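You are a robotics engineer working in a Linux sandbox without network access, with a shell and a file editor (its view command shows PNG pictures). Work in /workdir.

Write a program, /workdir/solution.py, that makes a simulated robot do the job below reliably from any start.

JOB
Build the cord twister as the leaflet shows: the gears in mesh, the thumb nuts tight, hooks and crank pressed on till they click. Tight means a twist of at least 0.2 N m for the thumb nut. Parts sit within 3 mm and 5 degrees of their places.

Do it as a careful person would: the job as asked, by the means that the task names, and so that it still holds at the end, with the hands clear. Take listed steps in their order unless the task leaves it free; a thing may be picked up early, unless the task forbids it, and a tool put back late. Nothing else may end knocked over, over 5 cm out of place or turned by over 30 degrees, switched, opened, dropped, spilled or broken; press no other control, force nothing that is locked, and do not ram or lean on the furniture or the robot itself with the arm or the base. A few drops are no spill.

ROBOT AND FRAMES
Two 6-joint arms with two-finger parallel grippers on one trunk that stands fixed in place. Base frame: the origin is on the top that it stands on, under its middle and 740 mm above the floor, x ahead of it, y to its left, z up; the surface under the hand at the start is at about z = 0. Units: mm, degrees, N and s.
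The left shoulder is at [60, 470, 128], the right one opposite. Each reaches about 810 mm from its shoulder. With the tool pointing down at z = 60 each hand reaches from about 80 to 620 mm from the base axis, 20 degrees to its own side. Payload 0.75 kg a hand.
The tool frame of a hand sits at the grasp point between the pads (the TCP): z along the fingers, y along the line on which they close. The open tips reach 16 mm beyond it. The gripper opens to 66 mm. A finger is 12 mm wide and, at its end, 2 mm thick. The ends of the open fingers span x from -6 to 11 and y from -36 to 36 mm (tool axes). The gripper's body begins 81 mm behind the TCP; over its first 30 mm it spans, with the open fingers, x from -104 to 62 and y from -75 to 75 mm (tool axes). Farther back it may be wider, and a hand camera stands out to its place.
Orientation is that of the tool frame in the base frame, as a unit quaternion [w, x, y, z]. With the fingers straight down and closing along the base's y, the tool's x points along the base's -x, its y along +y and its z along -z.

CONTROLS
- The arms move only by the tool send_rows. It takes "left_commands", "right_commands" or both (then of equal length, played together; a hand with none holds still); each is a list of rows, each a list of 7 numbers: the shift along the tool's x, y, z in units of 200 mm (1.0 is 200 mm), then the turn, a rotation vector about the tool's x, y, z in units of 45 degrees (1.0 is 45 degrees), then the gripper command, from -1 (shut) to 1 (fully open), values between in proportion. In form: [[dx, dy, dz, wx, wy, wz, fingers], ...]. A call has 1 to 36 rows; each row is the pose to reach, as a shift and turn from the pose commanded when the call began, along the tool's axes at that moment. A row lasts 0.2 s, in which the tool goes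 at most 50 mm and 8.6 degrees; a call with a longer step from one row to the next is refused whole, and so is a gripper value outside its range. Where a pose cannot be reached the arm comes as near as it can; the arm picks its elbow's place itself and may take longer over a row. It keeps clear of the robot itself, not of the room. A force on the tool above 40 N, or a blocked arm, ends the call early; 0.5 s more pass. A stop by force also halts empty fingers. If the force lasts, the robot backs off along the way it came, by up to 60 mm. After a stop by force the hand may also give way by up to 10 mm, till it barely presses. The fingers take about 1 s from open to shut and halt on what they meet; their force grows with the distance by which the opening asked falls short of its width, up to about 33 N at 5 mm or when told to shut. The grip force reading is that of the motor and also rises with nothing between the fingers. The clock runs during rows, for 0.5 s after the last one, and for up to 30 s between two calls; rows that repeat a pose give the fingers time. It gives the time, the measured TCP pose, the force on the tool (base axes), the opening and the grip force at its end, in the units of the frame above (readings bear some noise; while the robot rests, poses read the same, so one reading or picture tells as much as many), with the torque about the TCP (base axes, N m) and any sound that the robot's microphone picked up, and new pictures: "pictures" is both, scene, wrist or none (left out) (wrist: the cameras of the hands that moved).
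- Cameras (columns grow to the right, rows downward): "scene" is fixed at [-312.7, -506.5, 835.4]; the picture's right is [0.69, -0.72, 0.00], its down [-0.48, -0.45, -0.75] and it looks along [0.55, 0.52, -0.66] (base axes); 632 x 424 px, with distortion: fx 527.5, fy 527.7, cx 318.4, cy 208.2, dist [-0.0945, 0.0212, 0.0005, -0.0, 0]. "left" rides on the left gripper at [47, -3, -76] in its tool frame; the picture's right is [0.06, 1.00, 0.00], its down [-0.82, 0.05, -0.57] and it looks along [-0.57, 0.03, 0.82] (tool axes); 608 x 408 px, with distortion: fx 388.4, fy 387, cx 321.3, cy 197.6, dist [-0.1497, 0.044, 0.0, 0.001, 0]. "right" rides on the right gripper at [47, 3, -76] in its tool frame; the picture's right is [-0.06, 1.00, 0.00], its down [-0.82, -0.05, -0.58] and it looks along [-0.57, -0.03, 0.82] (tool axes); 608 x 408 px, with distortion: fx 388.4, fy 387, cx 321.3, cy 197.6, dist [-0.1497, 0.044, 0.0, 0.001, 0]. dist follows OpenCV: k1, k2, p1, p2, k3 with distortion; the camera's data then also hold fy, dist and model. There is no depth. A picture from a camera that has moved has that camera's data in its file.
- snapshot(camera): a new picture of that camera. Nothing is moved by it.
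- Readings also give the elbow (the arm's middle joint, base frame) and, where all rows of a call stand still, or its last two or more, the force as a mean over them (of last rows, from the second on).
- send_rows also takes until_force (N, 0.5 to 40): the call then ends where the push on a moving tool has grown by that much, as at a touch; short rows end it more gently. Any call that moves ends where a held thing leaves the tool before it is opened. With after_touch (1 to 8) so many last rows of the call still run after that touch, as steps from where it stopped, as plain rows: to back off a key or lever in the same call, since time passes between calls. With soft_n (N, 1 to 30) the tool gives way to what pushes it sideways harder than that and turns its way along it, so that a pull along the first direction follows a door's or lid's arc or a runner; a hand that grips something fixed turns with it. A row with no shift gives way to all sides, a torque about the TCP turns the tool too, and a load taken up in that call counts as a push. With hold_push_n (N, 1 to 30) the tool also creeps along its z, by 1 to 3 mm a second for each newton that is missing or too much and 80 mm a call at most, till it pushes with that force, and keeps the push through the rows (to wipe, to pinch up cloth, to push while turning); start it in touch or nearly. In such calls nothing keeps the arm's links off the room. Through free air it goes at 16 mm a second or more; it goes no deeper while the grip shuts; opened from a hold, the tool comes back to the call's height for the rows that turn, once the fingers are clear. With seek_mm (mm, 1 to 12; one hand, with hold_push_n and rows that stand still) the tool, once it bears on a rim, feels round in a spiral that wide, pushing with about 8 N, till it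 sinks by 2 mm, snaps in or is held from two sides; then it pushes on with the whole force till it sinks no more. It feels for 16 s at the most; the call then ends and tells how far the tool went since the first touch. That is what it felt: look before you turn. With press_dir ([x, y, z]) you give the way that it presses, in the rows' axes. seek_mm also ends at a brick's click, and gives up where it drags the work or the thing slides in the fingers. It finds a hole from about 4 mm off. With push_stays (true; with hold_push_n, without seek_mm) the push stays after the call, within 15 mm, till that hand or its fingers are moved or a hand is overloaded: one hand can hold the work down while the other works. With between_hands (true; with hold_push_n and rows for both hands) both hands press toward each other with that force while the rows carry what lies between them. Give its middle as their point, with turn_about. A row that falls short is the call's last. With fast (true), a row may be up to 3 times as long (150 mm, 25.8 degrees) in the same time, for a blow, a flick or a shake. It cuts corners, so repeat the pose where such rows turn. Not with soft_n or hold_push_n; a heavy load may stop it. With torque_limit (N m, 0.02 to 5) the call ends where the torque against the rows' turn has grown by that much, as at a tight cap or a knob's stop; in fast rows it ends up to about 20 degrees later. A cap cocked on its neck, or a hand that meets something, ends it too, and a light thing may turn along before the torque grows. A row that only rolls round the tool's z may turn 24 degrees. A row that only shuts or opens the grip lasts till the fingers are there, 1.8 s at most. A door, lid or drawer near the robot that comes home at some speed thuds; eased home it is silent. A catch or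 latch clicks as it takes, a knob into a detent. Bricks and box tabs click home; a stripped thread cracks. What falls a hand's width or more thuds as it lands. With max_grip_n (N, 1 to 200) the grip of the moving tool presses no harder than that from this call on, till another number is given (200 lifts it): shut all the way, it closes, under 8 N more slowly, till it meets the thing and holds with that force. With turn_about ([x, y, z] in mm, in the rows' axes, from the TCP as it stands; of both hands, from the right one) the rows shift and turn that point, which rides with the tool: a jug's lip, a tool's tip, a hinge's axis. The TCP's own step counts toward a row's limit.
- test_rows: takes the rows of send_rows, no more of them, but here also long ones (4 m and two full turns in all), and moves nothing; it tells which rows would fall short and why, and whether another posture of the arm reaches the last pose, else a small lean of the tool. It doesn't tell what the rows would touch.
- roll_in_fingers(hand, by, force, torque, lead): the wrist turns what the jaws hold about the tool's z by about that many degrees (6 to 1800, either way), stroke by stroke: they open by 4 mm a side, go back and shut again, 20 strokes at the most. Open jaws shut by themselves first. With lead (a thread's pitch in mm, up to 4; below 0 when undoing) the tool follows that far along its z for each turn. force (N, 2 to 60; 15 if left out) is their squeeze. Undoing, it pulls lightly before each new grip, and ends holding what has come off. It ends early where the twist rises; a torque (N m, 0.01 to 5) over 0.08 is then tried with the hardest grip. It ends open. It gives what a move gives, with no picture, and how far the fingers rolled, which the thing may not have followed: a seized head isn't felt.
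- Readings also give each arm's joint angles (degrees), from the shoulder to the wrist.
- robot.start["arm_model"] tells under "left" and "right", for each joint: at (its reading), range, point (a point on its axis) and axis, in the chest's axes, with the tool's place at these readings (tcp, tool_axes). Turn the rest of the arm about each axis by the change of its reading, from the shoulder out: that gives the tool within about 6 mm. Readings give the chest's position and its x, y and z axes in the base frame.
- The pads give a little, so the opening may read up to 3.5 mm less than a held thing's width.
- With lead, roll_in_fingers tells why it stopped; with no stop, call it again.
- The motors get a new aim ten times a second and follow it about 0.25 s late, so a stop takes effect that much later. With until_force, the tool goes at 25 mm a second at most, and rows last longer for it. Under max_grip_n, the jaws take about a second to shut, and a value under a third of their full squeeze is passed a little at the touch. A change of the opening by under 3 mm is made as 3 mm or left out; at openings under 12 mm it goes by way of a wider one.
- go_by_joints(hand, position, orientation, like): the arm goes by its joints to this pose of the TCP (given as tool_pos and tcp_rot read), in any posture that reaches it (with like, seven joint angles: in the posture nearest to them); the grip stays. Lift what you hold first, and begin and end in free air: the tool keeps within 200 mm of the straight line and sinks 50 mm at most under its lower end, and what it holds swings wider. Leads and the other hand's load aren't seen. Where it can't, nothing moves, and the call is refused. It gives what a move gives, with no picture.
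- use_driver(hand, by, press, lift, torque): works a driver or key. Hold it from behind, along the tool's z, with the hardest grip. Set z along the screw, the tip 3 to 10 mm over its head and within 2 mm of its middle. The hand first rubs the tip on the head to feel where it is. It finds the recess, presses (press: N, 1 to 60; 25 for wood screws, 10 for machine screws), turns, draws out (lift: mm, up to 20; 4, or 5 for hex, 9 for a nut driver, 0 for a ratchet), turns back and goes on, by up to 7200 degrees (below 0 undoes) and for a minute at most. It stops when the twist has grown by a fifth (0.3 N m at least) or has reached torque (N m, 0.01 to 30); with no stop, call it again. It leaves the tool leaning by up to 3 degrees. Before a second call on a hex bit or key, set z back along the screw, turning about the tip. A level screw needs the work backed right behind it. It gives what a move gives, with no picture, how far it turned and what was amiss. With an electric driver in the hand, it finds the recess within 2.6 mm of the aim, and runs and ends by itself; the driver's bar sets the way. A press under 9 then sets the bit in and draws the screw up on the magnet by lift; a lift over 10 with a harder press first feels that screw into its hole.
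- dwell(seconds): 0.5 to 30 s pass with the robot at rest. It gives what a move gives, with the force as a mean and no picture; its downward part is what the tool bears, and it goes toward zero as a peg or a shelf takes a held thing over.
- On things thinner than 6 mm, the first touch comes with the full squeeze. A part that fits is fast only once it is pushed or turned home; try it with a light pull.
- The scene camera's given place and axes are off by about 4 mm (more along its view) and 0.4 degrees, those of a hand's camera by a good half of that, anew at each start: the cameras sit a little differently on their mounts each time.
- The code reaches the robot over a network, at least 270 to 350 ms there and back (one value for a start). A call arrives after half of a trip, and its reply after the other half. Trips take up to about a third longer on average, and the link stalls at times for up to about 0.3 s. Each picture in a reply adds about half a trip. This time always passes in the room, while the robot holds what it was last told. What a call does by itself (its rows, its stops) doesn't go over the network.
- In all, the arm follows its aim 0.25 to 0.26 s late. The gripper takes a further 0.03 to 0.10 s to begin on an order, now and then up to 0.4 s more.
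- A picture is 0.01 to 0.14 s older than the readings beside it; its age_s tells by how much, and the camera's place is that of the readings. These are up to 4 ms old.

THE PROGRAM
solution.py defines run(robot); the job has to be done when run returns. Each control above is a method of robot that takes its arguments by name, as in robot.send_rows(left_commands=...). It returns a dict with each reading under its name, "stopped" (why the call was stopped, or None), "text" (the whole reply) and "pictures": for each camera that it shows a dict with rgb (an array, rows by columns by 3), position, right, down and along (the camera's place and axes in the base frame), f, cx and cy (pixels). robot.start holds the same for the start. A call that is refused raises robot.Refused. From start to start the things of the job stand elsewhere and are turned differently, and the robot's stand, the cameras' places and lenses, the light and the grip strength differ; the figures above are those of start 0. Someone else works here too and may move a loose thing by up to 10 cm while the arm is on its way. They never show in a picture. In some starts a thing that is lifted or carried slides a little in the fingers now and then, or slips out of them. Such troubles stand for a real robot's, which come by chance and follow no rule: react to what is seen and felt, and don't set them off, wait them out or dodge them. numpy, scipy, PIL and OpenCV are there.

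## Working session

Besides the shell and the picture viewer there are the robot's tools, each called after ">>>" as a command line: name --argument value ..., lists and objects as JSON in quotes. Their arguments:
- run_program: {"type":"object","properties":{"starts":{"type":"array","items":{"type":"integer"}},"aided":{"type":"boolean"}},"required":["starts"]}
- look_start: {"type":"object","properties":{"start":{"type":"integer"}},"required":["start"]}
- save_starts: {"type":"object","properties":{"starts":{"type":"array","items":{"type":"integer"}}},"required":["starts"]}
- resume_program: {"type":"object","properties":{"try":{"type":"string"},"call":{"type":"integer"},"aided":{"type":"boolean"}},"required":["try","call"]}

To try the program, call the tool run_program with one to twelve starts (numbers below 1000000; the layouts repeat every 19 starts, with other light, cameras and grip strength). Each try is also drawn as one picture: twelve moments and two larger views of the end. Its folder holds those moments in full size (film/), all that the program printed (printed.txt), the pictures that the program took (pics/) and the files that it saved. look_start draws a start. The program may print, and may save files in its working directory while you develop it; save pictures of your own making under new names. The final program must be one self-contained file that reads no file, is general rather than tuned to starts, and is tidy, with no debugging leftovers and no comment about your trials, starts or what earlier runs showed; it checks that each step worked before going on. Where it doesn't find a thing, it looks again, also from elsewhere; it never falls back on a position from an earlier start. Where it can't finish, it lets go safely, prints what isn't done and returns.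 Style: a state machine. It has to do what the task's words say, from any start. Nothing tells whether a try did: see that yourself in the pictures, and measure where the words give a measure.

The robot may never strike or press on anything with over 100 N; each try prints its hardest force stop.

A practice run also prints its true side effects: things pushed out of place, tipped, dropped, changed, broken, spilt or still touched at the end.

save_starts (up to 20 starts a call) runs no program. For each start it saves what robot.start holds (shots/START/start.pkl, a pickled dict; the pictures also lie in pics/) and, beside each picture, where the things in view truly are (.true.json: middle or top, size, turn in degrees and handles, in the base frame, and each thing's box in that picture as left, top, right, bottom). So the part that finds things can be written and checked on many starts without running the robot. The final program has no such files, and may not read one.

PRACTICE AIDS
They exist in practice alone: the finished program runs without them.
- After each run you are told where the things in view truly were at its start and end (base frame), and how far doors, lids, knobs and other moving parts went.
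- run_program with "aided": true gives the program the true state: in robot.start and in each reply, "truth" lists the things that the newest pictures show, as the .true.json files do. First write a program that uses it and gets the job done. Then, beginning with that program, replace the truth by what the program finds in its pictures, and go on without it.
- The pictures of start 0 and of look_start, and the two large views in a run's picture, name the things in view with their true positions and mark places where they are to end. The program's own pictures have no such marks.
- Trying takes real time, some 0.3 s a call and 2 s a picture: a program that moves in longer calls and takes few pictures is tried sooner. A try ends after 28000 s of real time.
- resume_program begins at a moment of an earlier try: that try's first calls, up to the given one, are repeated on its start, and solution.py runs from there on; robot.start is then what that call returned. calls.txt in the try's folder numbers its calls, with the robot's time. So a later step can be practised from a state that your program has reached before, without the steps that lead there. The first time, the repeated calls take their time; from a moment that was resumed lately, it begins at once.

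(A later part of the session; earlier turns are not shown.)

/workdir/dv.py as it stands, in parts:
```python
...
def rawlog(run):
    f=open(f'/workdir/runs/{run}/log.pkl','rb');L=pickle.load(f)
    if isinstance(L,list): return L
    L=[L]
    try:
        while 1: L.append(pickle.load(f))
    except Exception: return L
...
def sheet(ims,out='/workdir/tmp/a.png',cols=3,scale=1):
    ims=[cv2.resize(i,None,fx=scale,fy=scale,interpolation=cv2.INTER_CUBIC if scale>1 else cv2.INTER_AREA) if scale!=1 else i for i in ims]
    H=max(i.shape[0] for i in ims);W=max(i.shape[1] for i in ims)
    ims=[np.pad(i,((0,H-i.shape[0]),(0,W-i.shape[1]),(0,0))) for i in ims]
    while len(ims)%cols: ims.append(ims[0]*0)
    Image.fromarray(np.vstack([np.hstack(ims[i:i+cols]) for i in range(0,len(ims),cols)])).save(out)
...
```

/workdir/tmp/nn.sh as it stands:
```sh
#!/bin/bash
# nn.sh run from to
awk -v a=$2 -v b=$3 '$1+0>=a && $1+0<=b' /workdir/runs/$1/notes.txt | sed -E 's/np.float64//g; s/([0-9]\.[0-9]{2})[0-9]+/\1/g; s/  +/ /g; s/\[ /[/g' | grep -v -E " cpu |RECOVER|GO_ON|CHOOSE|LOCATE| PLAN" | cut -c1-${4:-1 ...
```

```bash
cd /workdir; cat src/b_vision.py; cat dv.py
```

```text
# ---------------------------------------------------------------------------
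# Pictures, and fitting the outline of a known shape to them
# ---------------------------------------------------------------------------


class View:
    """One picture with its lens and the pose of its camera."""

    def __init__(self, picture, camera, fingers=(), gains=1.0):
        self.image = cv2.GaussianBlur(np.float32(picture["rgb"] * gains), (0, 0), 0.6)
        self.focal = np.array([picture["f"], picture.get("fy", picture["f"])], float)
        self.centre = np.array([picture["cx"], picture["cy"]], float)
        self.dist = np.array(picture.get("dist", np.zeros(5)), float)
        self.camera, self.tints, self.slopes = camera, {}, {}
        self.hidden = np.zeros(self.image.shape[:2], np.uint8)
        for corners in fingers:
            cv2.fillConvexPoly(self.hidden, cv2.convexHull(np.int32(self.pixels(corners))), 1)

    @property
    def eye(self):
        return self.camera[:3, 3]

    def pixels(self, points):
        seen = (np.asarray(points, float) - self.eye) @ self.camera[:3, :3]
        depth = np.maximum(seen[..., 2], 1.0)
        x, y = seen[..., 0] / depth, seen[..., 1] / depth
        k1, k2, p1, p2, k3 = self.dist
        r = np.minimum(x * x + y * y, 1.5)
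        gain = 1 + r * (k1 + r * (k2 + r * k3))
        x, y = np.clip(x, -30, 30), np.clip(y, -30, 30)
        bent = [x * gain + 2 * p1 * x * y + p2 * (r + 2 * x * x), y * gain + p1 * (r + 2 * y * y) + 2 * p2 * x * y]
        return np.stack(bent, -1) * self.focal + self.centre

    def rays(self, pixels):
        pixels = np.asarray(pixels, float)
        lens = np.array([[self.focal[0], 0, self.centre[0]], [0, self.focal[1], self.centre[1]], [0, 0, 1]])
        plain = cv2.undistortPoints(pixels.reshape(-1, 1, 2), lens, self.dist)[:, 0]
        return (np.c_[plain, np.ones(len(plain))] @ self.camera[:3, :3].T).reshape(pixels.shape[:-1] + (3,))

    def at_height(self, pixels, z):
        ray = self.rays(pixels)
        return self.eye + ray * (z - self.eye[2]) / np.minimum(ray[..., 2:], -1e-3)

    def inside(self, pixels, margin=2):
        rows, columns = self.hidden.shape
        u, v = pixels[..., 0], pixels[..., 1]
        return (u > margin) & (u < columns - 1 - margin) & (v > margin) & (v < rows - 1 - margin)

    def lookup(self, table, pixels):
        rows, columns = self.hidden.shape
        return table[np.clip(np.round(pixels[..., 1]).astype(int), 0, rows - 1),
                     np.clip(np.round(pixels[..., 0]).astype(int), 0, columns - 1)]

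    def clear(self, pixels):
        return self.inside(pixels) & (self.lookup(self.hidden, pixels) == 0)

    def covered(self, solids):
        """Mask of where these solids are seen."""
        mask = np.zeros_like(self.hidden)
        for solid in solids:
            ahead = solid.corners[(solid.corners - self.eye) @ self.camera[:3, 2] > 20]
            if len(ahead):
                cv2.fillConvexPoly(mask, cv2.convexHull(np.int32(np.clip(self.pixels(ahead), -5000, 5000))), 1)
        return mask > 0

    def colours(self, pixels, image=None):
        grid = np.float32(pixels if pixels.ndim == 3 else pixels[None])
        found = cv2.remap(self.image if image is None else image, grid[..., 0], grid[..., 1], cv2.INTER_LINEAR,
                          borderMode=cv2.BORDER_REPLICATE)
        return found if pixels.ndim == 3 else found[0]


def white_balance(picture):
    """Gains that make the nearly grey parts of a picture quite grey."""
    colours = picture["rgb"].reshape(-1, 3).astype(float)
    grey = colours[(np.ptp(colours, axis=1) < 0.2 * colours.mean(1)) & (colours.max(1) < 250)].sum(0) + 1
    return grey.mean() / grey


def level(colour):
    return (colour[..., 0] + colour[..., 1] + colour[..., 2]) / 3 + 20


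def yellowness(colour):
    return ((colour[..., 0] + colour[..., 1]) / 2 - colour[..., 2]) / level(colour)


def redness(colour):
    return (colour[..., 0] - colour[..., 1]) / level(colour)


def greenness(colour):
    return (colour[..., 1] - colour[..., 0]) / level(colour)


def blueness(colour):
    return (colour[..., 2] - colour[..., 0]) / level(colour)


def lightness(colour):
    return np.log(level(colour))


def darkness(colour):
    return -lightness(colour) - 1.2 * abs(redness(colour))


# For each paint: what falls when its outline is crossed outwards (None: any change), and by how much at least.
PAINTS = {"green": (greenness, 0.07), "yellow": (yellowness, 0.12), "red": (redness, 0.12),
          "black": (darkness, 0.16), "white": (None, 0.035), "steel": (None, 0.05), "glass": (blueness, 0.035),
          "wire": (None, 0.05), "dim": (None, 0.04), "wood": (yellowness, 0.08), "finger": (darkness, 0.25)}
PAINT_NAMES = list(PAINTS)


class Solid:
    """A convex piece of a thing. If it has a paint, its outline is measured in pictures, and so are its creases.

    A crease is a circle round the z axis: its radius, its height, and how steeply the faces that meet there look up.
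    """

    def __init__(self, corners, paint=None, weight=1.0, hides=True, creases=()):
        self.corners, self.paint, self.weight, self.hides = np.asarray(corners, float), paint, weight, hides
        self.creases = creases

    def moved(self, pose):
        return Solid(apply(pose, self.corners), self.paint, self.weight, self.hides)


def ring(radius, z, count=32, at=(0, 0)):
    angle = np.arange(count) * 2 * np.pi / count
    return np.c_[at[0] + radius * np.cos(angle), at[1] + radius * np.sin(angle), np.full(count, float(z))]


def drum(paint, *rings, at=(0, 0), **options):
    """A round convex piece through rings of (radius, height)."""
    return Solid(np.vstack([ring(radius, z, at=at) for radius, z in rings]), paint, **options)


def block(paint, xs, ys, zs, **options):
    return Solid([(x, y, z) for x in xs for y in ys for z in zs], paint, **options)


def layers(view, solids, up):
    """Draw solids from the lowest to the highest along up: the height and the paint of what is seen at each pixel."""
    tops, paints = np.full(view.hidden.shape, -1e4, np.float32), np.full(view.hidden.shape, -1, np.int8)
    for solid in sorted((solid for solid in solids if solid.hides), key=lambda solid: (solid.corners @ up).max()):
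        polygon = cv2.convexHull(np.int32(np.round(np.clip(view.pixels(solid.corners), -3000, 3000) * 16)))
        cv2.fillConvexPoly(tops, polygon, float((solid.corners @ up).max()), shift=4)
        cv2.fillConvexPoly(paints, polygon, PAINT_NAMES.index(solid.paint) if solid.paint else 99, shift=4)
    return tops, paints


def outline(view, solids, pose, others=(), spacing=3.0):
    """Points on the visible edges of a thing: place in its frame, outward direction in the picture, paint, weight."""
    eye, found = apply(inv(pose), view.eye), []
    for solid in (solid for solid in solids if solid.paint and solid.weight):
        paint, pixels = PAINT_NAMES.index(solid.paint), view.pixels(apply(pose, solid.corners))
        order = cv2.convexHull(np.float32(pixels), returnPoints=False)[:, 0]
        order = np.r_[order, order[0]]
        run = np.r_[0, np.cumsum(norm(np.diff(pixels[order], axis=0)))]
        marks = np.arange(spacing / 2, run[-1], max(spacing, run[-1] / 260))
        edge = np.searchsorted(run, marks, "right") - 1
        share = (marks - run[edge]) / (run[edge + 1] - run[edge])
        along = np.diff(solid.corners[order], axis=0)[edge]
        found.append(np.c_[solid.corners[order[edge]] + along * share[:, None], unit(along),
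                           np.tile([paint, solid.weight, solid.hides, False], (len(edge), 1))])
        for radius, z, *slopes in solid.creases:
            outwards = ring(1, 0, 4 + int(5 * radius * view.focal[0] / norm(eye) / spacing))
            rim = outwards * radius + Z * z
            facing = np.min([(unit(eye - rim) * (outwards * c + Z * s)).sum(1) for c, s, _ in map(towards, slopes)], 0)
            found.append(np.c_[rim, np.cross(Z, outwards), np.tile([paint, solid.weight, 1, 1], (len(rim), 1))][facing > 0.05])
    found = np.vstack(found)
    points, (paint, weight, hides, crease) = apply(pose, found[:, :3]), found[:, 6:].T
    pixels = view.pixels(points)
    along = unit(view.pixels(points + 0.05 * found[:, 3:6] @ pose[:3, :3].T) - pixels)
    normals = np.c_[along[:, 1], -along[:, 0]]
    outer, inner = pixels + 2.0 * normals, pixels - 1.5 * normals
    up = pose[:3, 2] * (1 if eye[2] > 15 else -1)
    tops, paints = layers(view, [solid.moved(pose) for solid in solids], up)
    under = view.lookup(tops, np.array([outer, inner])) < points @ up + 0.5
    own = view.lookup(paints, np.array([outer, inner])) == paint
    keep = np.where(crease, own[0] | own[1], under[0] & ~own[0] & np.where(hides, own[1], under[1]))
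    keep &= view.clear(pixels + 3 * normals) & view.clear(pixels - 3 * normals)
    if others:
        keep &= (view.lookup(layers(view, others, Z)[0], np.array([outer, inner])) < points[:, 2] + 0.5).all(0)
    return found[keep, :3], normals[keep], np.where(crease, PAINT_NAMES.index("steel"), paint)[keep].astype(int), weight[keep]


def find_edges(view, pixels, normals, paints, reach):
    """Offset of the best edge along each normal, and whether there is one."""
    steps = np.arange(-reach - 3, reach + 3.01, 0.5)
    lines = pixels[:, None] + normals[:, None] * steps[None, :, None]
    colours = view.colours(lines)
    fall = np.zeros((len(pixels), len(steps) - 12))
    for index, (measure, least) in enumerate(PAINTS.values()):
        mine = paints == index
        if not mine.any():
            continue
        before, after = colours[mine, 3:-9], colours[mine, 9:-3]
        if measure is None:
            fall[mine] = norm(before - after) / (0.87 * (level(before) + level(after))) / least
        else:
            fall[mine] = (measure(before) - measure(after)) / least
    fall *= view.clear(lines[:, 3:-9]) & view.clear(lines[:, 9:-3])
    best = (fall * (1 - 0.4 * (steps[6:-6] / reach) ** 2)).argmax(1)
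    rows = np.arange(len(pixels))
    window = colours[rows[:, None], best[:, None] + np.arange(13)]
    change = window[:, 1:4].mean(1) - window[:, 9:12].mean(1)
    slope = np.maximum((-np.diff(window, axis=1) * change[:, None]).sum(-1), 0) ** 2
    slope *= np.exp(-0.5 * ((np.arange(12) - 5.5) / 5) ** 2)
    fine = (slope * (np.arange(12) - 5.5) / 2).sum(1) / (slope.sum(1) + 1e-9)
    return steps[best + 6] + fine, fall[rows, best] > 1


class Fit:
    """The pose of a thing that best explains the edges in some views.

    spread is the doubt about the guess, as six figures (shift and turn) or as a covariance, in the axes and about
    the origin of the guess. support is the share of the expected outline that lies on an edge; merit weighs how much
    of it does against how much does not.
    """

    def __init__(self, views, solids, guess, spread, reaches=(10, 6, 3, 2), others=()):
        spread = np.asarray(spread, float)
        prior = np.diag(1 / spread ** 2) if spread.ndim == 1 else np.linalg.inv(spread)
        self.pose, self.step, self.evidence = guess, np.zeros(6), np.zeros((6, 6))
        for reach in reaches:
            edges, expected = [], 0.0
            for view in views:
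                points, normals, paints, weights = outline(view, solids, self.pose, others)
                if len(points):
                    pixels = view.pixels(apply(self.pose, points))
                    offsets, good = find_edges(view, pixels, normals, paints, reach)
                    found = pixels + normals * offsets[:, None]
                    edges.append((view, points[good], normals[good], found[good], weights[good]))
                    expected += weights.sum()
            if sum(len(edge[1]) for edge in edges) < 6:
                self.support, self.count, self.merit = 0.0, 0, -np.inf
                return
            weights = np.concatenate([edge[4] for edge in edges])
            for attempt in range(4):
                misses = self._misses(edges, guess, self.step)
                if attempt == 0:
                    slopes = np.array([self._misses(edges, guess, self.step + 0.01 * axis) - misses
                                       for axis in np.eye(6)]).T / 0.01
                trust = weights / (1 + (misses / max(0.6, reach / (2 + attempt))) ** 2) ** 2
                self.evidence = slopes.T @ (slopes * trust[:, None])
                self.step -= np.linalg.solve(self.evidence + prior, slopes.T @ (trust * misses) + prior @ self.step)
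            self.pose = guess @ frame(self.step[:3], turn(self.step[3:]))
            near = abs(self._misses(edges, guess, self.step)) < 1.0
            self.support, self.count = weights[near].sum() / expected, int(near.sum())
            self.merit = (self.support - 0.35) * expected

    @staticmethod
    def _misses(edges, guess, step):
        pose = guess @ frame(step[:3], turn(step[3:]))
        return np.concatenate([((view.pixels(apply(pose, points)) - found) * normals).sum(1)
                               for view, points, normals, found, _ in edges])


def scan(views, solids, poses, reach, others=(), axes=(X, Y)):
    """Slide each pose up to reach mm along two axes until its outline lies best on edges. The best ones come first."""
    scale = max(view.focal[0] / norm(poses[0][:3, 3] - view.eye) for view in views)
    steps = [np.linspace(-reach, reach, 2 * count + 1) if count else [0.0]
             for count in np.int32(np.minimum(reach * scale * norm(np.array(axes)) / 1.3, 14))]
    shifts, ranked = np.stack(np.meshgrid(*steps), -1).reshape(-1, 2), []
    for pose in poses:
        score = np.zeros(len(shifts))
        for view in views:
            points, normals, paints, weights = outline(view, solids, pose, others)
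            every = 1 + len(points) // 100
            points, normals, paints, weights = apply(pose, points[::every]), normals[::every], paints[::every], weights[::every]
            pixels = view.pixels(points)
            slides = [view.pixels(points + axis) - pixels for axis in axes]
            pixels = pixels + shifts[:, None, :1] * slides[0] + shifts[:, None, 1:] * slides[1]
            for index in np.unique(paints):
                mine = paints == index
                slope = view.colours(pixels[:, mine], paint_slopes(view, index))
                fall = -(slope * normals[mine]).sum(-1)
                fall = abs(fall) if list(PAINTS.values())[index][0] is None else np.maximum(fall, 0)
                score += (fall / (fall + 1.5) * (fall / (norm(slope) + 1e-6)) ** 2 - 0.2) @ weights[mine] * every
        ranked.append((score.max(), shifted(pose, shifts[score.argmax()] @ np.array(axes))))
    return [pose for _, pose in sorted(ranked, key=lambda entry: -entry[0])]


def best_of(fits):
    return max(fits, key=lambda fit: fit.merit)


def paint_slopes(view, index):
    if index not in view.slopes:
        measure, least = list(PAINTS.values())[index]
        values = cv2.GaussianBlur((measure or lightness)(view.image) / least, (0, 0), 0.8)
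        slopes = np.dstack([cv2.Sobel(values, cv2.CV_32F, 1, 0), cv2.Sobel(values, cv2.CV_32F, 0, 1)]) / 2
        slopes[cv2.dilate(view.hidden, np.ones((5, 5))) > 0] = 0
        slopes[[0, -1]] = slopes[:, [0, -1]] = 0
        view.slopes[index] = slopes
    return view.slopes[index]


def tint(view, name):
    """Mask of one of the kit's colours, or of fine grey detail."""
    if name not in view.tints:
        image, shown = view.image, view.hidden == 0
        gold, red, light = (image[..., 1] - image[..., 2]) / level(image), redness(image), lightness(image)
        grey = cv2.erode(np.uint8((abs(red) < 0.13) & (abs(gold) < 0.15) & shown), np.ones((3, 3))) > 0
        dark = (light < np.percentile(light[shown], 75) - 0.7) & (abs(red) < 0.2) & (gold < 0.15)
        slope = np.hypot(cv2.Sobel(light, cv2.CV_32F, 1, 0), cv2.Sobel(light, cv2.CV_32F, 0, 1)) / 8
        wood = (red > 0.14) & (red < 0.5) & (gold > 0.1) & (gold < 0.42)
        disc = cv2.getStructuringElement(cv2.MORPH_ELLIPSE, (41, 41))
        shaded = cv2.morphologyEx(cv2.blur(light, (3, 3)), cv2.MORPH_BLACKHAT, disc) > 0.2
        on_wood = cv2.morphologyEx(np.uint8(wood), cv2.MORPH_CLOSE, disc) > 0
        on_glass = cv2.dilate(np.uint8((red < -0.08) & (gold < 0) & ~dark), disc) > 0
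        masks = {"yellow": (gold > 0.36) & (red > -0.05) & (red < 0.5), "red": red > 0.55, "wood": wood, "dark": dark,
                 "knob": dark & on_glass,
                 "green": (red < -0.15) & (gold - red > 0.2), "busy": grey & ~dark & (slope > 0.025),
                 "steel": grey & ~dark & ((slope > 0.025) | shaded | on_wood), "rough": (slope > 0.025) | dark}
        view.tints = {key: mask & shown for key, mask in masks.items()}
    return view.tints[name]
import sys,pickle,json,glob,time
sys.path.insert(0,'/workdir')
from core import *
import core
from PIL import Image
np.set_printoptions(suppress=True,linewidth=200,precision=2)
def given(p):
    R=np.array([p['right'],p['down'],p['along']]).T;u,_,v=np.linalg.svd(R);return frame(p['position'],u@v)
def tool(o,h):
    q=o[h+'_tcp_rot'];return frame(o[h+'_tool_pos'],Rotation.from_quat([*q[1:],q[0]]).as_matrix())
def rawlog(run):
    f=open(f'/workdir/runs/{run}/log.pkl','rb');L=pickle.load(f)
    if isinstance(L,list): return L
    L=[L]
    try:
        while 1: L.append(pickle.load(f))
    except Exception: return L
def load(run,upto=None):
    L=rawlog(run)[:upto]
    for e in L:
        for p in (e['o'].get('pictures') or {}).values():
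            if p['rgb'].ndim<3: p['rgb']=cv2.imdecode(p['rgb'],1)
    return L
def sheet(ims,out='/workdir/tmp/a.png',cols=3,scale=1):
    ims=[cv2.resize(i,None,fx=scale,fy=scale,interpolation=cv2.INTER_CUBIC if scale>1 else cv2.INTER_AREA) if scale!=1 else i for i in ims]
    H=max(i.shape[0] for i in ims);W=max(i.shape[1] for i in ims)
    ims=[np.pad(i,((0,H-i.shape[0]),(0,W-i.shape[1]),(0,0))) for i in ims]
    while len(ims)%cols: ims.append(ims[0]*0)
    Image.fromarray(np.vstack([np.hstack(ims[i:i+cols]) for i in range(0,len(ims),cols)])).save(out)
def lab(im,t):
    im=np.ascontiguousarray(im);cv2.putText(im,str(t),(3,14),0,0.45,(255,0,255),1);return im
def overlay(v,solids,pose,others=(),crop=None,scale=2,text='',gain=1):
    im=np.clip(v.image*gain,0,255).astype(np.uint8);im=cv2.resize(im,None,fx=scale,fy=scale,interpolation=cv2.INTER_CUBIC if scale>1 else cv2.INTER_AREA)
    P,n,pa,w=outline(v,solids,pose,others);uv=v.pixels(apply(pose,P))
    for u in uv: cv2.circle(im,tuple(np.int32(((u+0.5)*scale-0.5)*16)),8,(0,255,255),-1,cv2.LINE_AA,4)
    if crop:
        c=v.pixels(apply(pose,np.vstack([s.corners for s in solids])));c=(c.min(0)+c.max(0))/2*scale;k=int(crop*scale/2)
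        im=np.pad(im,((k,k),(k,k),(0,0)));c=np.clip(np.int32(c),0,[im.shape[1]-2*k,im.shape[0]-2*k]);im=im[c[1]:c[1]+2*k,c[0]:c[0]+2*k]
    return lab(im[::-1,::-1].copy(),text)
from scipy.spatial import cKDTree
def shapefit(items,build,g,gprior,reaches=(6,4,3,2,2),verbose=True):
    """items: [views, guess, spread, extra]; build(g,extra)->solids"""
    g=np.array(g,float);g0=g.copy();gp=np.array(gprior,float);poses=[it[1] for it in items]
    for k,reach in enumerate(reaches):
        S=np.diag(1/gp**2);b=(g-g0)/gp**2;rs=[];fits=[]
        for it in items:
            f=Fit(it[0],build(g,it[3]),it[1],it[2],reaches=(20,12,8,5,3,2) if len(it)<5 else it[4]);fits.append(f)
            A=[];B=[];r=[]
            for v in it[0]:
                P,n,pa,w=outline(v,build(g,it[3]),f.pose);uv=v.pixels(apply(f.pose,P));off,ok=find_edges(v,uv,n,pa,reach);P,n,uv,off=P[ok],n[ok],uv[ok],off[ok]
                A.append(np.array([((v.pixels(apply(f.pose@frame(e[:3],turn(e[3:])),P))-uv)*n).sum(1)/0.01 for e in np.eye(6)*0.01]).T);r.append(-off);Bs=[]
                for e in np.eye(len(g))*0.05:
                    P2,n2,_,_=outline(v,build(g+e,it[3]),f.pose);u2=v.pixels(apply(f.pose,P2));d,j=cKDTree(u2).query(uv)
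                    Bs.append(np.where((d<1)&((n2[j]*n).sum(1)>0.97),((u2[j]-uv)*n).sum(1),0)/0.05)
                B.append(np.array(Bs).T)
            A,B,r=np.vstack(A),np.vstack(B),np.concatenate(r);w=1/(1+(r/max(reach/3,.6))**2);rs.append(r);A=A*w[:,None];B=B*w[:,None];r=r*w
            Pi=np.diag(1/np.array(it[2],float)**2);Hi=np.linalg.inv(A.T@A+Pi);S+=B.T@B-B.T@A@Hi@A.T@B;b+=B.T@r-B.T@A@Hi@(A.T@r+Pi@f.step)
        g=g-np.linalg.solve(S,b)
    if verbose: print(g,'+-',np.sqrt(np.diag(np.linalg.inv(S))),'med',np.median(abs(np.concatenate(rs))).round(2),'support',np.array([f.support for f in fits]))
    return g,fits

class Fake:
    def __init__(s,start): s.start=start
def shots006(st):
    """calibrated shots of an exploration run"""
    sys.path.insert(0,'/workdir/tmp');from cal import find_base
    L=load(f'006_start{st}');r=Fake(L[0]['o']);arms=[Arm(r,'left'),Arm(r,'right')];S=[];sight=[];B=None
    for i,e in enumerate(L):
        if not e.get('tag') or not e['o'].get('pictures'): continue
        a=arms[e['h']=='right'];a.read(e['o']);s=a.look();s.i=i;s.tag=e['tag'];s.truth=e['o'].get('truth',[]);S.append(s)
        if s.tag=='base':
            f=find_base(s)
            if f and f.support>.7: sight.append((s,inv(s.tool)@f.pose,f.evidence));B=f.pose
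    B=calibrate(arms,sight,B)
    for s in S: s.refresh()
    return arms,S,B
```

```bash
cd /workdir; grep -n -E "things|TROUBLE|found|SURVEY" runs/034_start32/notes.txt | sed -E 's/np.float64//g' | cut -c1-700 | head -30; cat tmp/sv.py
```

```text
1:0 SURVEY 0 left  t=0
2:41  things [('peg board', [376.0, -98.0, 10.0], 0.93), ('roll', [395.0, -304.0, 48.0], 0.67), ('cover', [190.0, -163.0, 12.0], 1.0), ('crank gear', [114.0, 160.0, 22.0], 0.94), ('crank', [405.0, -149.0, 10.0], 0.74), ('small gear', [234.0, 539.0, 21.0], 0.93), ('small gear', [155.0, 298.0, 21.0], 0.87), ('small gear', [265.0, 422.0, 20.0], 0.84), ('nut', [244.0, -13.0, 7.0], 0.86), ('nut', [427.0, 124.0, 7.0], 0.83), ('nut', [439.0, 75.0, 7.0], 0.81), ('sleeve', [205.0, 105.0, 13.0], 0.96), ('sleeve', [275.0, 342.0, 12.0], 0.94), ('sleeve', [345.0, 346.0, 12.0], 0.94), ('middle gear', [68.0, 327.0, 11.0], 0.71), ('hook', [464.0, 10.0, 7.0], 0.65), ('hook', [184.0, 30.0, 7.0], 0.64), ('hook
595:825  found []
596:825 SURVEY 18 left crank t=1855
597:862  things [('peg board', [375.0, -98.0, 12.0], 0.94), ('roll', [395.0, -304.0, 47.0], 0.67)] [ 0.7  -0.    0.03 -1.15  2.4   3.44  0.02  0.05  0.13  0.08  0.    0.55 -0.02  0.21 -0.11 -0.1   0.01] [ 0.5   0.38  0.03 -1.07  1.2  -2.3   0.   -0.03 -0.14 -0.07 -0.    0.24  0.27  0.34  0.25 -0.03 -0.  ] leaflet [498. 202.]
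600:862  TROUBLE Trouble no crank is to be seen 
602:862 SURVEY 18 right  t=2016
603:900  things [('peg board', [375.0, -98.0, 10.0], 0.96), ('roll', [396.0, -305.0, 43.0], 0.78)] [ 0.7  -0.    0.03 -1.15  2.4   3.44  0.02  0.05  0.13  0.08  0.    0.55 -0.02  0.21 -0.11 -0.1   0.01] [ 0.5   0.38  0.03 -1.07  1.2  -2.3   0.   -0.03 -0.14 -0.07 -0.    0.24  0.27  0.34  0.25 -0.03 -0.  ] leaflet [498. 202.]
606:900  TROUBLE Trouble no crank is to be seen 
608:900 SURVEY 18 right  t=2179
609:938  things [('peg board', [375.0, -98.0, 12.0], 0.95), ('roll', [394.0, -303.0, 48.0], 0.62)] [ 0.7  -0.    0.03 -1.15  2.4   3.44  0.02  0.05  0.13  0.08  0.    0.55 -0.02  0.21 -0.11 -0.1   0.01] [ 0.5   0.38  0.03 -1.07  1.2  -2.3   0.   -0.03 -0.14 -0.07 -0.    0.24  0.27  0.34  0.25 -0.03 -0.  ] leaflet [498. 202.]
from dv import *
import os
def survey(run):
    """calibrated survey shots of a dev run"""
    L=load(run,60);r=Fake(L[0]['o']);arms={k:Arm(r,k) for k in('left','right')}
    line=[l for l in open(f'runs/{run}/notes.txt') if ' things ' in l][0];n=int(line.split()[0])
    d,A,name=pickle.load(open(f'runs/{run}/state_{n}.pkl','rb'));S=[]
    for k in arms: arms[k].errors=A[k]['errors']
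    for e in L[1:n+1]:
        for k in (e['o'].get('pictures') or {}):
            if k in arms and 'left_tool_pos' in e['o']: arms[k].read(e['o']);S.append(arms[k].look())
    from cmp import truths
    return arms,S,d['base'],truths(L,n+1),L
def ortho(v,x0,x1,y0,y1,z,s=2):
    g=np.stack(np.meshgrid(np.arange(x1,x0,-1/s),np.arange(y1,y0,-1/s),[z],indexing='ij'),-1)[:,:,0];p=v.pixels(g)
    im=np.uint8(np.clip(v.colours(p)*v.clear(p)[...,None]*1.3,0,255));return im,v.clear(p).mean()
if __name__=='__main__':
    arms,S,B,T,L=survey('014_start8');ims=[]
    for c,w in(((60,470),170),((0,0),170)):
        O=[ortho(v,c[0]-w,c[0]+w,c[1]-w,c[1]+w,6,1.5)+(v,) for v in S];O.sort(key=lambda o:-o[1]/(norm(o[2].eye[:2]-c)+200))
        for im,_,v in O[:3]:
            im=np.ascontiguousarray(im)
            for r in (50,100,120): cv2.circle(im,(int(w*1.5),)*2,int(r*1.5),(255,0,255),1)
            ims.append(lab(im,v.eye.round()))
    sheet(ims,cols=3)
```

```bash
cd /workdir; grep -n -E "built crank " runs/034_*/notes.txt | cut -c1-160
```

```text
runs/034_start23/notes.txt:42:86  built crank gear 0.82 n186 [ 0.31 -0.21  1.59  0.35 -0.47  0.34] 
runs/034_start27/notes.txt:42:77  built crank gear 0.85 n188 [ 0.42  0.18  0.65  0.16 -0.43 -0.28] 
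runs/034_start27/notes.txt:553:704  built crank 0.68 n90 [-0.95  0.11  0.05 -0.74 -1.27  2.12] 
runs/034_start27/notes.txt:561:714  built crank 0.90 n118 [ 0.17  0.5  -1.59 -0.37  1.   -0.14] 
runs/034_start28/notes.txt:42:79  built crank gear 0.84 n190 [ 0.24 -0.24  1.32  0.32 -0.13 -0.94] 
runs/034_start28/notes.txt:552:682  built crank 0.72 n89 [-0.76 -0.7   0.04 -0.72 -0.73  1.17] 
runs/034_start28/notes.txt:560:693  built crank 0.85 n106 [ 0.83  0.47 -2.25 -0.4   0.58 -0.12] 
runs/034_start30/notes.txt:42:78  built crank gear 0.88 n202 [ 0.21 -0.43  0.99  0.24 -0.4  -0.15] 
runs/034_start30/notes.txt:543:723  built crank 0.73 n88 [-0.86  0.73 -0.87 -0.29 -0.83  4.72] 
runs/034_start30/notes.txt:552:736  built crank 0.86 n105 [ 0.46  0.55 -1.35 -0.53  0.53  2.11] 
runs/034_start32/notes.txt:42:84  built crank gear 0.86 n197 [-0.29 -0.57  1.57  0.31 -0.58 -0.49] 
runs/034_start32/notes.txt:589:820  built crank 0.09 n11 [-1.01  0.94  9.22 -0.02 -0.11  0.18] n131
runs/034_start32/notes.txt:591:821  built crank 0.36 n41 [-0.92 -0.81  9.86  0.01 -0.15  1.61] n133
runs/034_start32/notes.txt:593:822  built crank 0.06 n8 [  0.09   1.    -0.13  -0.19  -0.08 -17.99] n135
runs/034_start33/notes.txt:42:79  built crank gear 0.90 n139 [ 0.06 -0.19  0.75  0.31  0.51 -0.06] 
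runs/034_start34/notes.txt:42:77  built crank gear 0.87 n206 [ 0.05 -0.48  1.1   0.59 -0.49  0.14] 
runs/034_start35/notes.txt:42:76  built crank gear 0.83 n185 [ 0.29 -0.4   1.62 -0.07  0.05 -0.11] 
runs/034_start35/notes.txt:560:724  built crank 0.75 n92 [-0.8  -0.04 -0.76 -0.18 -0.69 -0.44] 
runs/034_start35/notes.txt:568:735  built crank 0.81 n102 [ 0.53  0.11 -0.78 -0.39  0.37 -3.4 ] 
runs/034_start37/notes.txt:42:77  built crank gear 0.95 n149 [ 0.19  0.21  0.82  0.28  0.25 -0.35] 
runs/034_start38/notes.txt:42:77  built crank gear 0.82 n184 [-0.03 -0.21  1.64  0.35 -0.29 -0.14] 
runs/034_start38/notes.txt:591:766  built crank 0.76 n93 [-1.11  0.24 -0.56 -0.67 -1.29 -0.85] 
runs/034_start38/notes.txt:599:778  built crank 0.86 n107 [ 0.08  0.57 -1.69 -0.05  0.83 -0.8 ] 
```

```bash
cd /workdir; tmp/nn.sh 034_start32 780 826 170; python3 -c "
from dv import *
ims=[np.array(Image.open('runs/034_start32/n%03d.jpg'%i)) for i in (126,127,128,129,131,133,135)]
sheet(ims[1:],cols=3)"
```

```text
781 relook crank 0.82 [404.75 -150.48 10.43] moved [-0.2 0.01 0.01] tilt 95.8 n122
786 gripped 14.5 [0.17 0.62 -1.7 -0.23 -0.08 0.08]
787 hold 0.88 n167 [0.06 -0.35 -1.16 5.99 2.99 -1.64] gap 14.5 n123
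787 PUT_DOWN 18 right crank t=1748
788 hold 0.92 n172 [-0.02 -0.03 0.16 0.37 0.2 0.08] gap 14.5 n124
791 put [210.21 -30.04 9. ] [0.21 -0.04 -0.38 0.2 0.06 -0.25]
794 choice left [180, (54.0)] 30 True
795 relook crank 0.73 [213.43 -32.2 7.71] moved [3.22 -2.16 -1.29] tilt 90.6 n125
795 GRASP 18 left crank t=1778
797 relook crank 0.69 [212.37 -31.64 7.38] moved [-1.06 0.56 -0.32] tilt 87.5 n126
804 gripped 14.5 [2.56 -0.01 0.87 -0.64 2.66 0.55]
805 hold 0.84 n59 [-2.22 0.27 1.75 0.39 -5.54 -1.94] gap 14.5 n127
805 CARRY 18 left crank t=1795
807 hold 0.82 n58 [0.14 -0.03 0.12 0.44 0.29 0.24] gap 14.3 n128
807 base 0.75 n278 [-0.32 -0.25 -0.86 -0.08 -0.02 0.04] n129
807 INSERT 18 left crank t=1807
814 over [0.38 0.98 -1.32 0.71 -0.52 -0.1 ]
815 down 48.0 52.01 [3.04 0.59] 5.9
816 down 44.5 51.18 [2.66 0.94] 11.1
819 CHECK 18 left crank t=1823
820 base 0.72 n477 [-0.44 -0.03 -0.29 -0.07 0.08 0.04] n130
820 built crank 0.09 n11 [-1.01 0.94 9.22 -0.02 -0.11 0.18] n131
821 base 0.70 n433 [0.76 -0.17 -1.26 0.05 -0.02 0.15] n132
821 built crank 0.36 n41 [-0.92 -0.81 9.86 0.01 -0.15 1.61] n133
822 base 0.66 n495 [-0.53 0.61 -0.24 -0.05 -0.03 -0.07] n134
822 built crank 0.06 n8 [0.09 1. -0.13 -0.19 -0.08 -17.99] n135
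822 SEEK 18 left crank t=1839
825 found []
825 SURVEY 18 left crank t=1855
```

View /workdir/tmp/a.png

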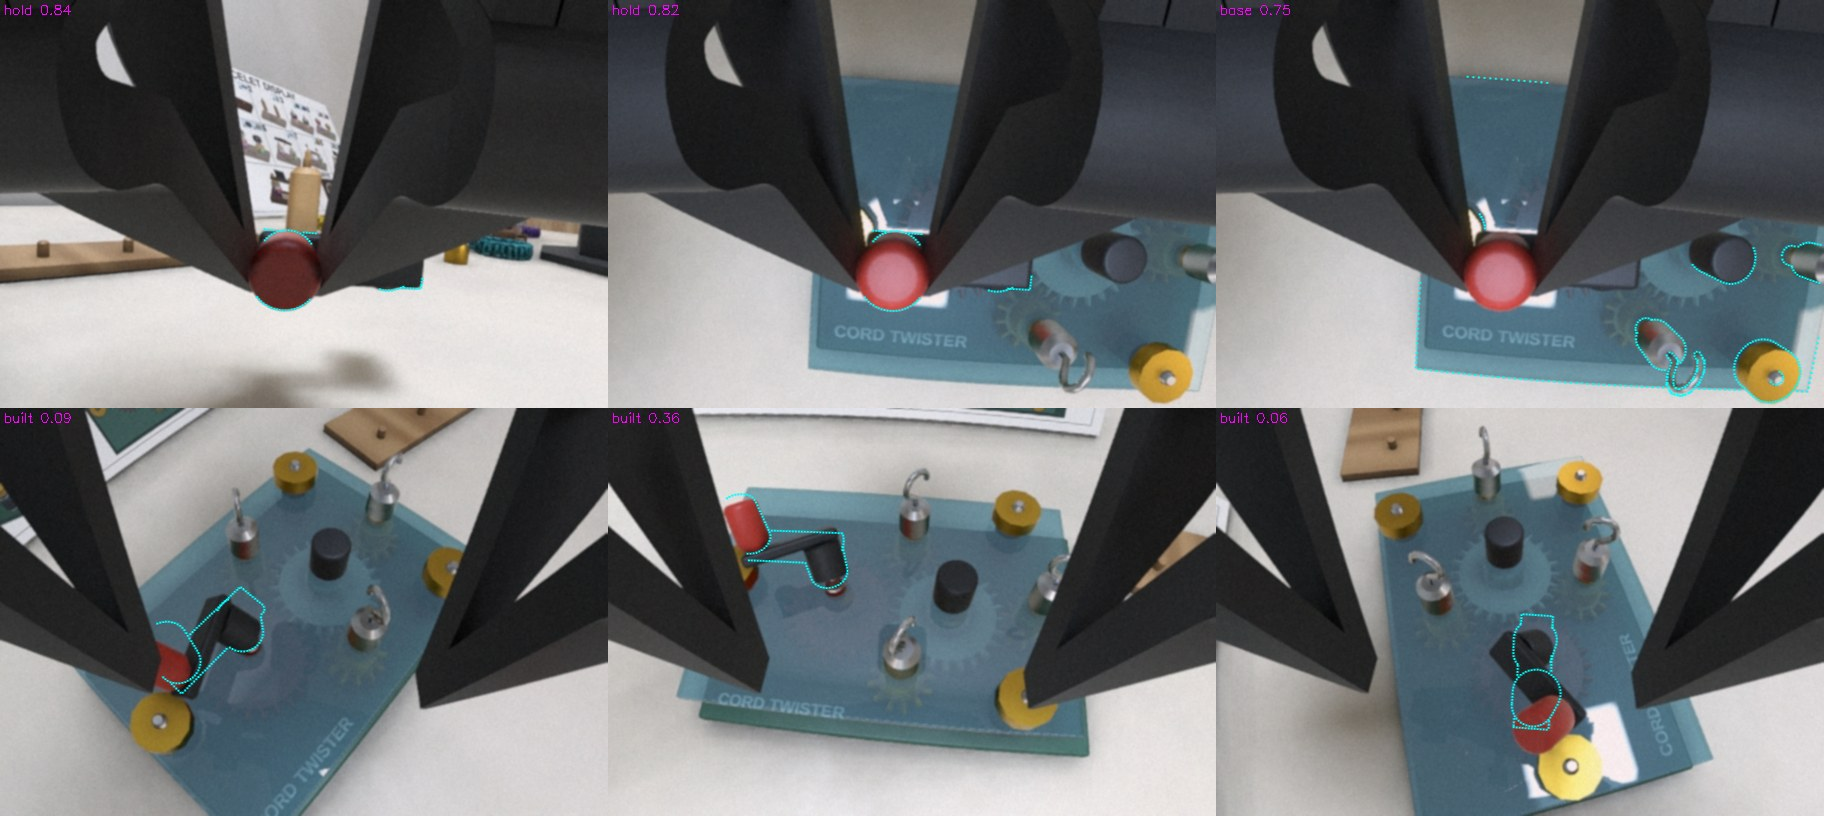

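```bash
cd /workdir; for r in runs/034_* runs/033_* runs/032_* runs/031_*; do awk -v r=${r#runs/} '/INSERT/{p=($0 ~ /crank t=|cover t=/); if(p) printf "\n%s %s ", r, $5} /CHECK|RECOVER/{p=0} p&&/ over | down | wiggle /{ $1=""; printf "|%s", $0}' $r/notes.txt; done 2>/dev/null | sed -E 's/np.float64//g; s/([0-9]\.[0-9])[0-9]+/\1/g; s/  +/ /g; s/\[ /[/g; s/ down//g' | cut -c1-260
```

```text
034_start23 cover | over [0.5 -0.6 -1.5 -0.2 -0.2 0.1]| 50.3 50.3 [0.4 -0.4] 1.3| 41.9 42.7 [0.2 -0.1] 2.0| 33.5 40.4 [0.5 -0.4] 13.7
034_start27 cover | over [0.3 0.1 0.0 -0.3 -0.2 -0.2]| 50.3 49.8 [-0.1 -0.0] 1.1| 41.9 42.7 [-0.2 -0.0] 2.7| 33.5 39.2 [0.4 -0.1] 15.0
034_start27 crank | over [0.0 -0.4 1.4 -0.1 -0.1 -0.0]| 48.0 47.4 [0.5 0.5] 1.9| 44.5 46.2 [-0.1 0.3] 7.2
034_start28 cover | over [0.5 -0.1 -0.8 -0.2 -0.1 -0.0]| 50.3 55.9 [0.6 -1.1] 13.6| wiggle 54.5 0.2| wiggle 51.9 -3.7| 41.9 43.4 [0.8 -0.3] 2.9| 33.5 40.5 [0.8 -0.7] 14.8| wiggle 40.4 4.8| wiggle 40.3 2.1| wiggle 40.3 0.6| wiggle 36.9 -2.4
034_start28 crank | over [-0.1 -0.1 -1.2 -0.4 -0.2 0.0]| 48.0 48.7 [0.6 -1.4] 2.5| 44.5 47.5 [0.5 -1.7] 7.2
034_start30 cover | over [-0.5 0.5 -1.2 0.3 0.5 -0.1]| 50.3 51.9 [0.6 0. ] 1.8| 41.9 43.5 [0.5 -0.1] 1.6| 33.5 38.9 [1.0 -0.4] 8.7
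034_start30 crank | over [-0.0 -0.1 1.9 -0.4 0.3 0.0]| 48.0 53.7 [-0.9 -1.8] 9.2| wiggle 50.1 -0.1| 44.5 46.6 [0.4 -0.4] 5.4
034_start32 cover | over [-0.4 0.8 -1.9 1.0 -0.3 0.1]| 50.3 51.6 [0.4 -0.1] 2.9| 41.9 43.1 [0.2 -0.7] 2.2| 33.5 39.9 [0.5 -0.7] 10.0
034_start32 crank | over [0.3 0.9 -1.3 0.7 -0.5 -0.1 ]| 48.0 52.0 [3.0 0.5] 5.9| 44.5 51.1 [2.6 0.9] 11.1
034_start33 cover | over [-0.3 0.4 -1.3 0.0 0.0 -0.0]| 50.3 51.4 [0.4 -0.1] 1.1| 41.9 43.2 [0.4 -0.5] 1.1| 33.5 39.9 [0.5 -0.4] 8.4
034_start35 cover | over [-0.2 -0.4 -1.6 0.0 -0.3 -0.2]| 50.3 56.0 [0.6 -0.5] 9.0| wiggle 54.3 -2.6| wiggle 51.8 -2.4| 41.9 43.5 [0.1 0.0] 3.0| 33.5 38.3 [0.1 -0.1 ] 9.7
034_start35 crank | over [-0.1 0.4 -1.0 0.2 -0.0 0.1 ]| 48.0 48.9 [0.2 -0.6] 2.3| 44.5 45.5 [0.3 -0.7] 4.5
034_start37 cover | over [-0.1 0.6 -0.9 0.4 -0.0 0.0]| 50.3 51.6 [1.1 -0.3] 1.4| 41.9 43.7 [1.1 -0.4] 2.8| 33.5 40.8 [1.0 -0.2] 15.9| wiggle 40.2 0.9| wiggle 36.8 0.1
034_start38 cover | over [0.1 0.2 -0.9 0.2 -0.0 -0.1]| 50.3 51.5 [-0.1 0.5] 0.9| 41.9 43.3 [0.0 0.3] 1.6| 33.5 35.8 [0.1 -0.2] 5.6
034_start38 crank | over [-0.2 -0.0 0.5 0.0 -0.0 -0.1]| 48.0 47.5 [0.1 0.2] 2.3| 44.5 45.6 [0.4 0.0] 4.2
```

```bash
cd /workdir; for r in runs/0[23]*; do [ -f $r/notes.txt ] && grep -H -E "left the tool|slipped out|held thing" $r/notes.txt | cut -c6-170; done; echo; for r in runs/03[0-4]*; do [ -f $r/notes.txt ] && echo -n "${r#runs/}:$(grep -c ' CARRY\| PUT_DOWN' $r/notes.txt) "; done; echo; grep -h TROUBLE runs/034_*/notes.txt | sed -E 's/^[0-9]+ +TROUBLE //' | sort | uniq -c | sort -rn
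```

```text
026_start3/notes.txt:<run_path>.Trouble: the left arm was stopped: stopped in row 9 (left hand): the held thing left the tool; the commanded pose is now the measured
034_start27/notes.txt:286  stroke 107.90920236910972 41.25 -0.04 0.0 stopped in row 25 (left hand): the held thing left the tool; the commanded pose is now the measu
034_start27/notes.txt:313  TROUBLE Trouble stopped in row 5 (left hand): the held thing left the tool; the commanded pose is now the measured one 
034_start27/notes.txt:477  stroke 99.17710048947356 41.25 -0.03 0.9 stopped in row 23 (left hand): the held thing left the tool; the commanded pose is now the measur
034_start30/notes.txt:389  stroke 115.7747237087904 41.25 -0.03 0.7 stopped in row 27 (left hand): the held thing left the tool; the commanded pose is now the measur

031_start3:7 032_start3:9 033_start23:14 033_start26:14 033_start27:15 033_start28:14 033_start30:14 033_start32:15 033_start33:14 033_start34:7 033_start35:15 033_start37:13 034_start23:16 034_start27:20 034_start28:20 034_start30:20 034_start32:20 034_start33:16 034_start34:7 034_start35:20 034_start37:16 034_start38:21 
     14 OutOfReach the left arm fell short 
      8 Trouble the nut is not where it was 
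      8 Trouble the nut does not go on 
      3 Trouble the base is not where it was 
      2 Trouble no crank is to be seen 
      1 Trouble the sleeve is not where it was 
      1 Trouble the sleeve does not go on 
      1 Trouble the hook is not where it was 
      1 Trouble the hook has moved 
      1 Trouble stopped in row 5 (left hand): the held thing left the tool; the commanded pose is now the measured one 
      1 Trouble no sleeve is to be seen 
      1 Trouble no nut is to be seen 
```

```bash
cd /workdir; grep -n TROUBLE runs/034_start37/notes.txt | head; tmp/nn.sh 034_start37 640 760 150 | tail -42
```

```text
327:406  TROUBLE Trouble the nut does not go on 
495:675  TROUBLE OutOfReach the left arm fell short 
497:676  TROUBLE OutOfReach the left arm fell short 
499:677  TROUBLE OutOfReach the left arm fell short 
501:678  TROUBLE OutOfReach the left arm fell short 
503:679  TROUBLE OutOfReach the left arm fell short 
506:680  TROUBLE OutOfReach the left arm fell short 
643 twists [0. 0.04 -0.07 0.12 0.36]
645 CHECK 14 left t=1397
646 base 0.78 n302 [1.16 -1.39 -0.8 -0.04 -0.04 -0.18] n083
646 built nut 0.96 n77 [0.82 0.03 0.54 0.36 0.28 -0.65] 
646 choice left [0, 0, 0, 0] 30 False
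647 relook hook 0.73 [309.96 376.34 6.38] moved [0.29 -1.2 1.05] tilt 91.8 n084
647 GRASP 15 left hook t=1411
649 relook hook 0.80 [310.09 375.93 6.42] moved [0.13 -0.41 0.04] tilt 90.8 n085
652 gripped 14.7 [-0.01 0.04 -0.26 -0.2 -0.01 0.02]
653 hold 0.71 n127 [0.39 0.07 -0.23 0.6 0.02 -0.06] gap 14.7 n086
653 PUT_DOWN 15 left hook t=1423
655 hold 0.80 n140 [0.05 0.08 -0.02 0.25 0.14 -0.54] gap 14.7 n087
658 put [259.74 319.54 8.02] [-0.26 -0.46 -1.28 0. -0.49 -0.01]
660 choice left [180, (50.0)] 30 True
662 relook hook 0.70 [259.37 317.54 6.96] moved [-0.36 -1.99 -1.06] tilt 89.9 n088
662 GRASP 15 left hook t=1456
664 relook hook 0.71 [260.91 318.48 7.86] moved [1.54 0.93 0.9 ] tilt 89.6 n089
671 gripped 14.7 [-0.94 -0.32 -0.58 0.05 -0.47 -0.04]
672 hold 0.78 n108 [0.49 0.26 -0.69 -4.48 1.17 8.05] gap 14.5 n090
672 CARRY 15 left hook t=1473
674 hold 0.73 n106 [-0.6 0.1 -1.44 109.03 4.3 -137.08] gap 14.5 n091
674 base 0.64 n163 [-0.25 0.16 -0.28 -0.12 -0.01 0.05] n092
675 TROUBLE OutOfReach the left arm fell short 
676 TROUBLE OutOfReach the left arm fell short 
677 TROUBLE OutOfReach the left arm fell short 
678 TROUBLE OutOfReach the left arm fell short 
679 TROUBLE OutOfReach the left arm fell short 
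679 CARRY 15 left hook t=1497
680 TROUBLE OutOfReach the left arm fell short 
```

```bash
cd /workdir; python3 -c "
from dv import *
ims=[np.array(Image.open('runs/034_start37/n%03d.jpg'%i)) for i in (89,90,91,92)]
sheet(ims,cols=2,scale=1.3)
L=rawlog('034_start37')
for i in (674,675,676,677,678,679,680):
    o=L[i]['o'];print(i,len(L[i]['args'].get('left_commands',[])),o['left_tool_pos'],o['left_joint angles'],[ (k,o[k]) for k in o if 'reach' in k])
"; tmp/nn.sh 034_start27 305 340 150
```

```text
674 5 [289.6, 206.9, 99.0] [58.7, 26.1, 0.0, 87.6, -17.9, 103.0, -20.0] []
675 36 [284.1, 221.5, 79.9] [48.0, -13.6, 0.0, 143.4, -0.2, 14.5, -176.1] [('left hand out of reach, approached as far as the arm can', 'row 33 (row 33: joint 6 at its end (1 is at the shoulder); short by 3.0 mm and 7.0 degrees)')]
676 6 [278.2, 234.6, 89.1] [47.4, -17.9, 0.0, 145.1, -1.1, 16.8, -174.9] [('left hand out of reach, approached as far as the arm can', 'row 2 (row 2: joint 6 at its end (1 is at the shoulder); short by 8.0 mm and 1.0 degrees)')]
677 6 [271.9, 242.9, 88.8] [46.9, -19.8, 0.0, 146.3, 0.3, 18.3, -176.1] [('left hand out of reach, approached as far as the arm can', 'row 2 (row 2: joint 6 at its end (1 is at the shoulder); short by 15.0 mm and 1.0 degrees)')]
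678 6 [266.9, 253.0, 91.7] [46.5, -22.4, 0.0, 147.3, -0.4, 20.6, -175.5] [('left hand out of reach, approached as far as the arm can', 'row 2 (row 2: joint 6 at its end (1 is at the shoulder); short by 14.0 mm and 1.0 degrees)')]
679 6 [263.9, 259.7, 96.9] [45.9, -24.6, 0.0, 147.4, 0.0, 23.1, -176.1] [('left hand out of reach, approached as far as the arm can', 'row 2 (row 2: joint 6 at its end (1 is at the shoulder); short by 14.0 mm and 1.0 degrees)')]
680 36 [262.1, 264.3, 99.5] [45.5, -26.0, 0.0, 148.0, -0.1, 23.9, -175.6] [('left hand out of reach, approached as far as the arm can', 'row 1 (row 1: joint 6 at its end (1 is at the shoulder); short by 7.0 mm and 1.0 degrees)')]
305 relook nut 0.90 [122.8 113.86 5.14] moved [-0.26 -0.57 -1.85] tilt 0.2 n064
305 GRASP 10 left nut t=744
307 relook nut 0.82 [123.12 113.83 5.21] moved [0.32 -0.03 0.07] tilt 0.5 n065
311 gripped 23.2 [0.27 0.4 -1.6 0.28 -0.16 0.16]
312 hold 0.82 n89 [-1.23 0.18 0.53 -0.02 -1.07 0.11] gap 23.2 n066
312 CARRY 10 left nut t=754
313 TROUBLE Trouble stopped in row 5 (left hand): the held thing left the tool; the commanded pose is now the measured one 
314 SEEK 10 left nut t=758
317 found [(array([174.47, 131.23, 6.21]), (0.91))]
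317 choice left [285, 0] 40 True
318 relook nut 0.92 [174.9 131.17 5.5 ] moved [0.43 -0.05 -0.7 ] tilt 0.3 n067
318 GRASP 10 left nut t=777
320 relook nut 0.84 [174.74 130.91 5.69] moved [-0.16 -0.26 0.18] tilt 0.6 n068
324 gripped 23.2 [-0.02 0.64 -1.58 0.14 -0.59 -0.18]
325 hold 0.94 n101 [-0.88 0.23 0.57 -0.12 -1.48 0.16] gap 23.2 n069
325 CARRY 10 left nut t=787
326 hold 0.90 n96 [-0.17 0.02 0.26 -0.15 -0.38 0.14] gap 23.2 n070
326 base 0.70 n51 [0.22 -0.54 -0.13 0. 0.01 0.24] n071
326 INSERT 10 left nut t=791
333 over [0.93 -0.16 -1.49 -0.38 0.18 -0.27]
334 down 50.3 54.44 [0.78 -2.07] 1.6
335 down 44.5 48.09 [1.22 -1.72] 2.7
338 CHECK 10 left nut t=807
339 base 0.66 n289 [0.71 -0.53 -0.5 -0.01 -0.01 -0.38] n072
339 built nut 0.71 n54 [-0.04 0.15 0.34 -0.29 0.01 -0.33] 
339 REACH_NUT 10 left nut t=809
340 SCREW 10 left nut t=818
```

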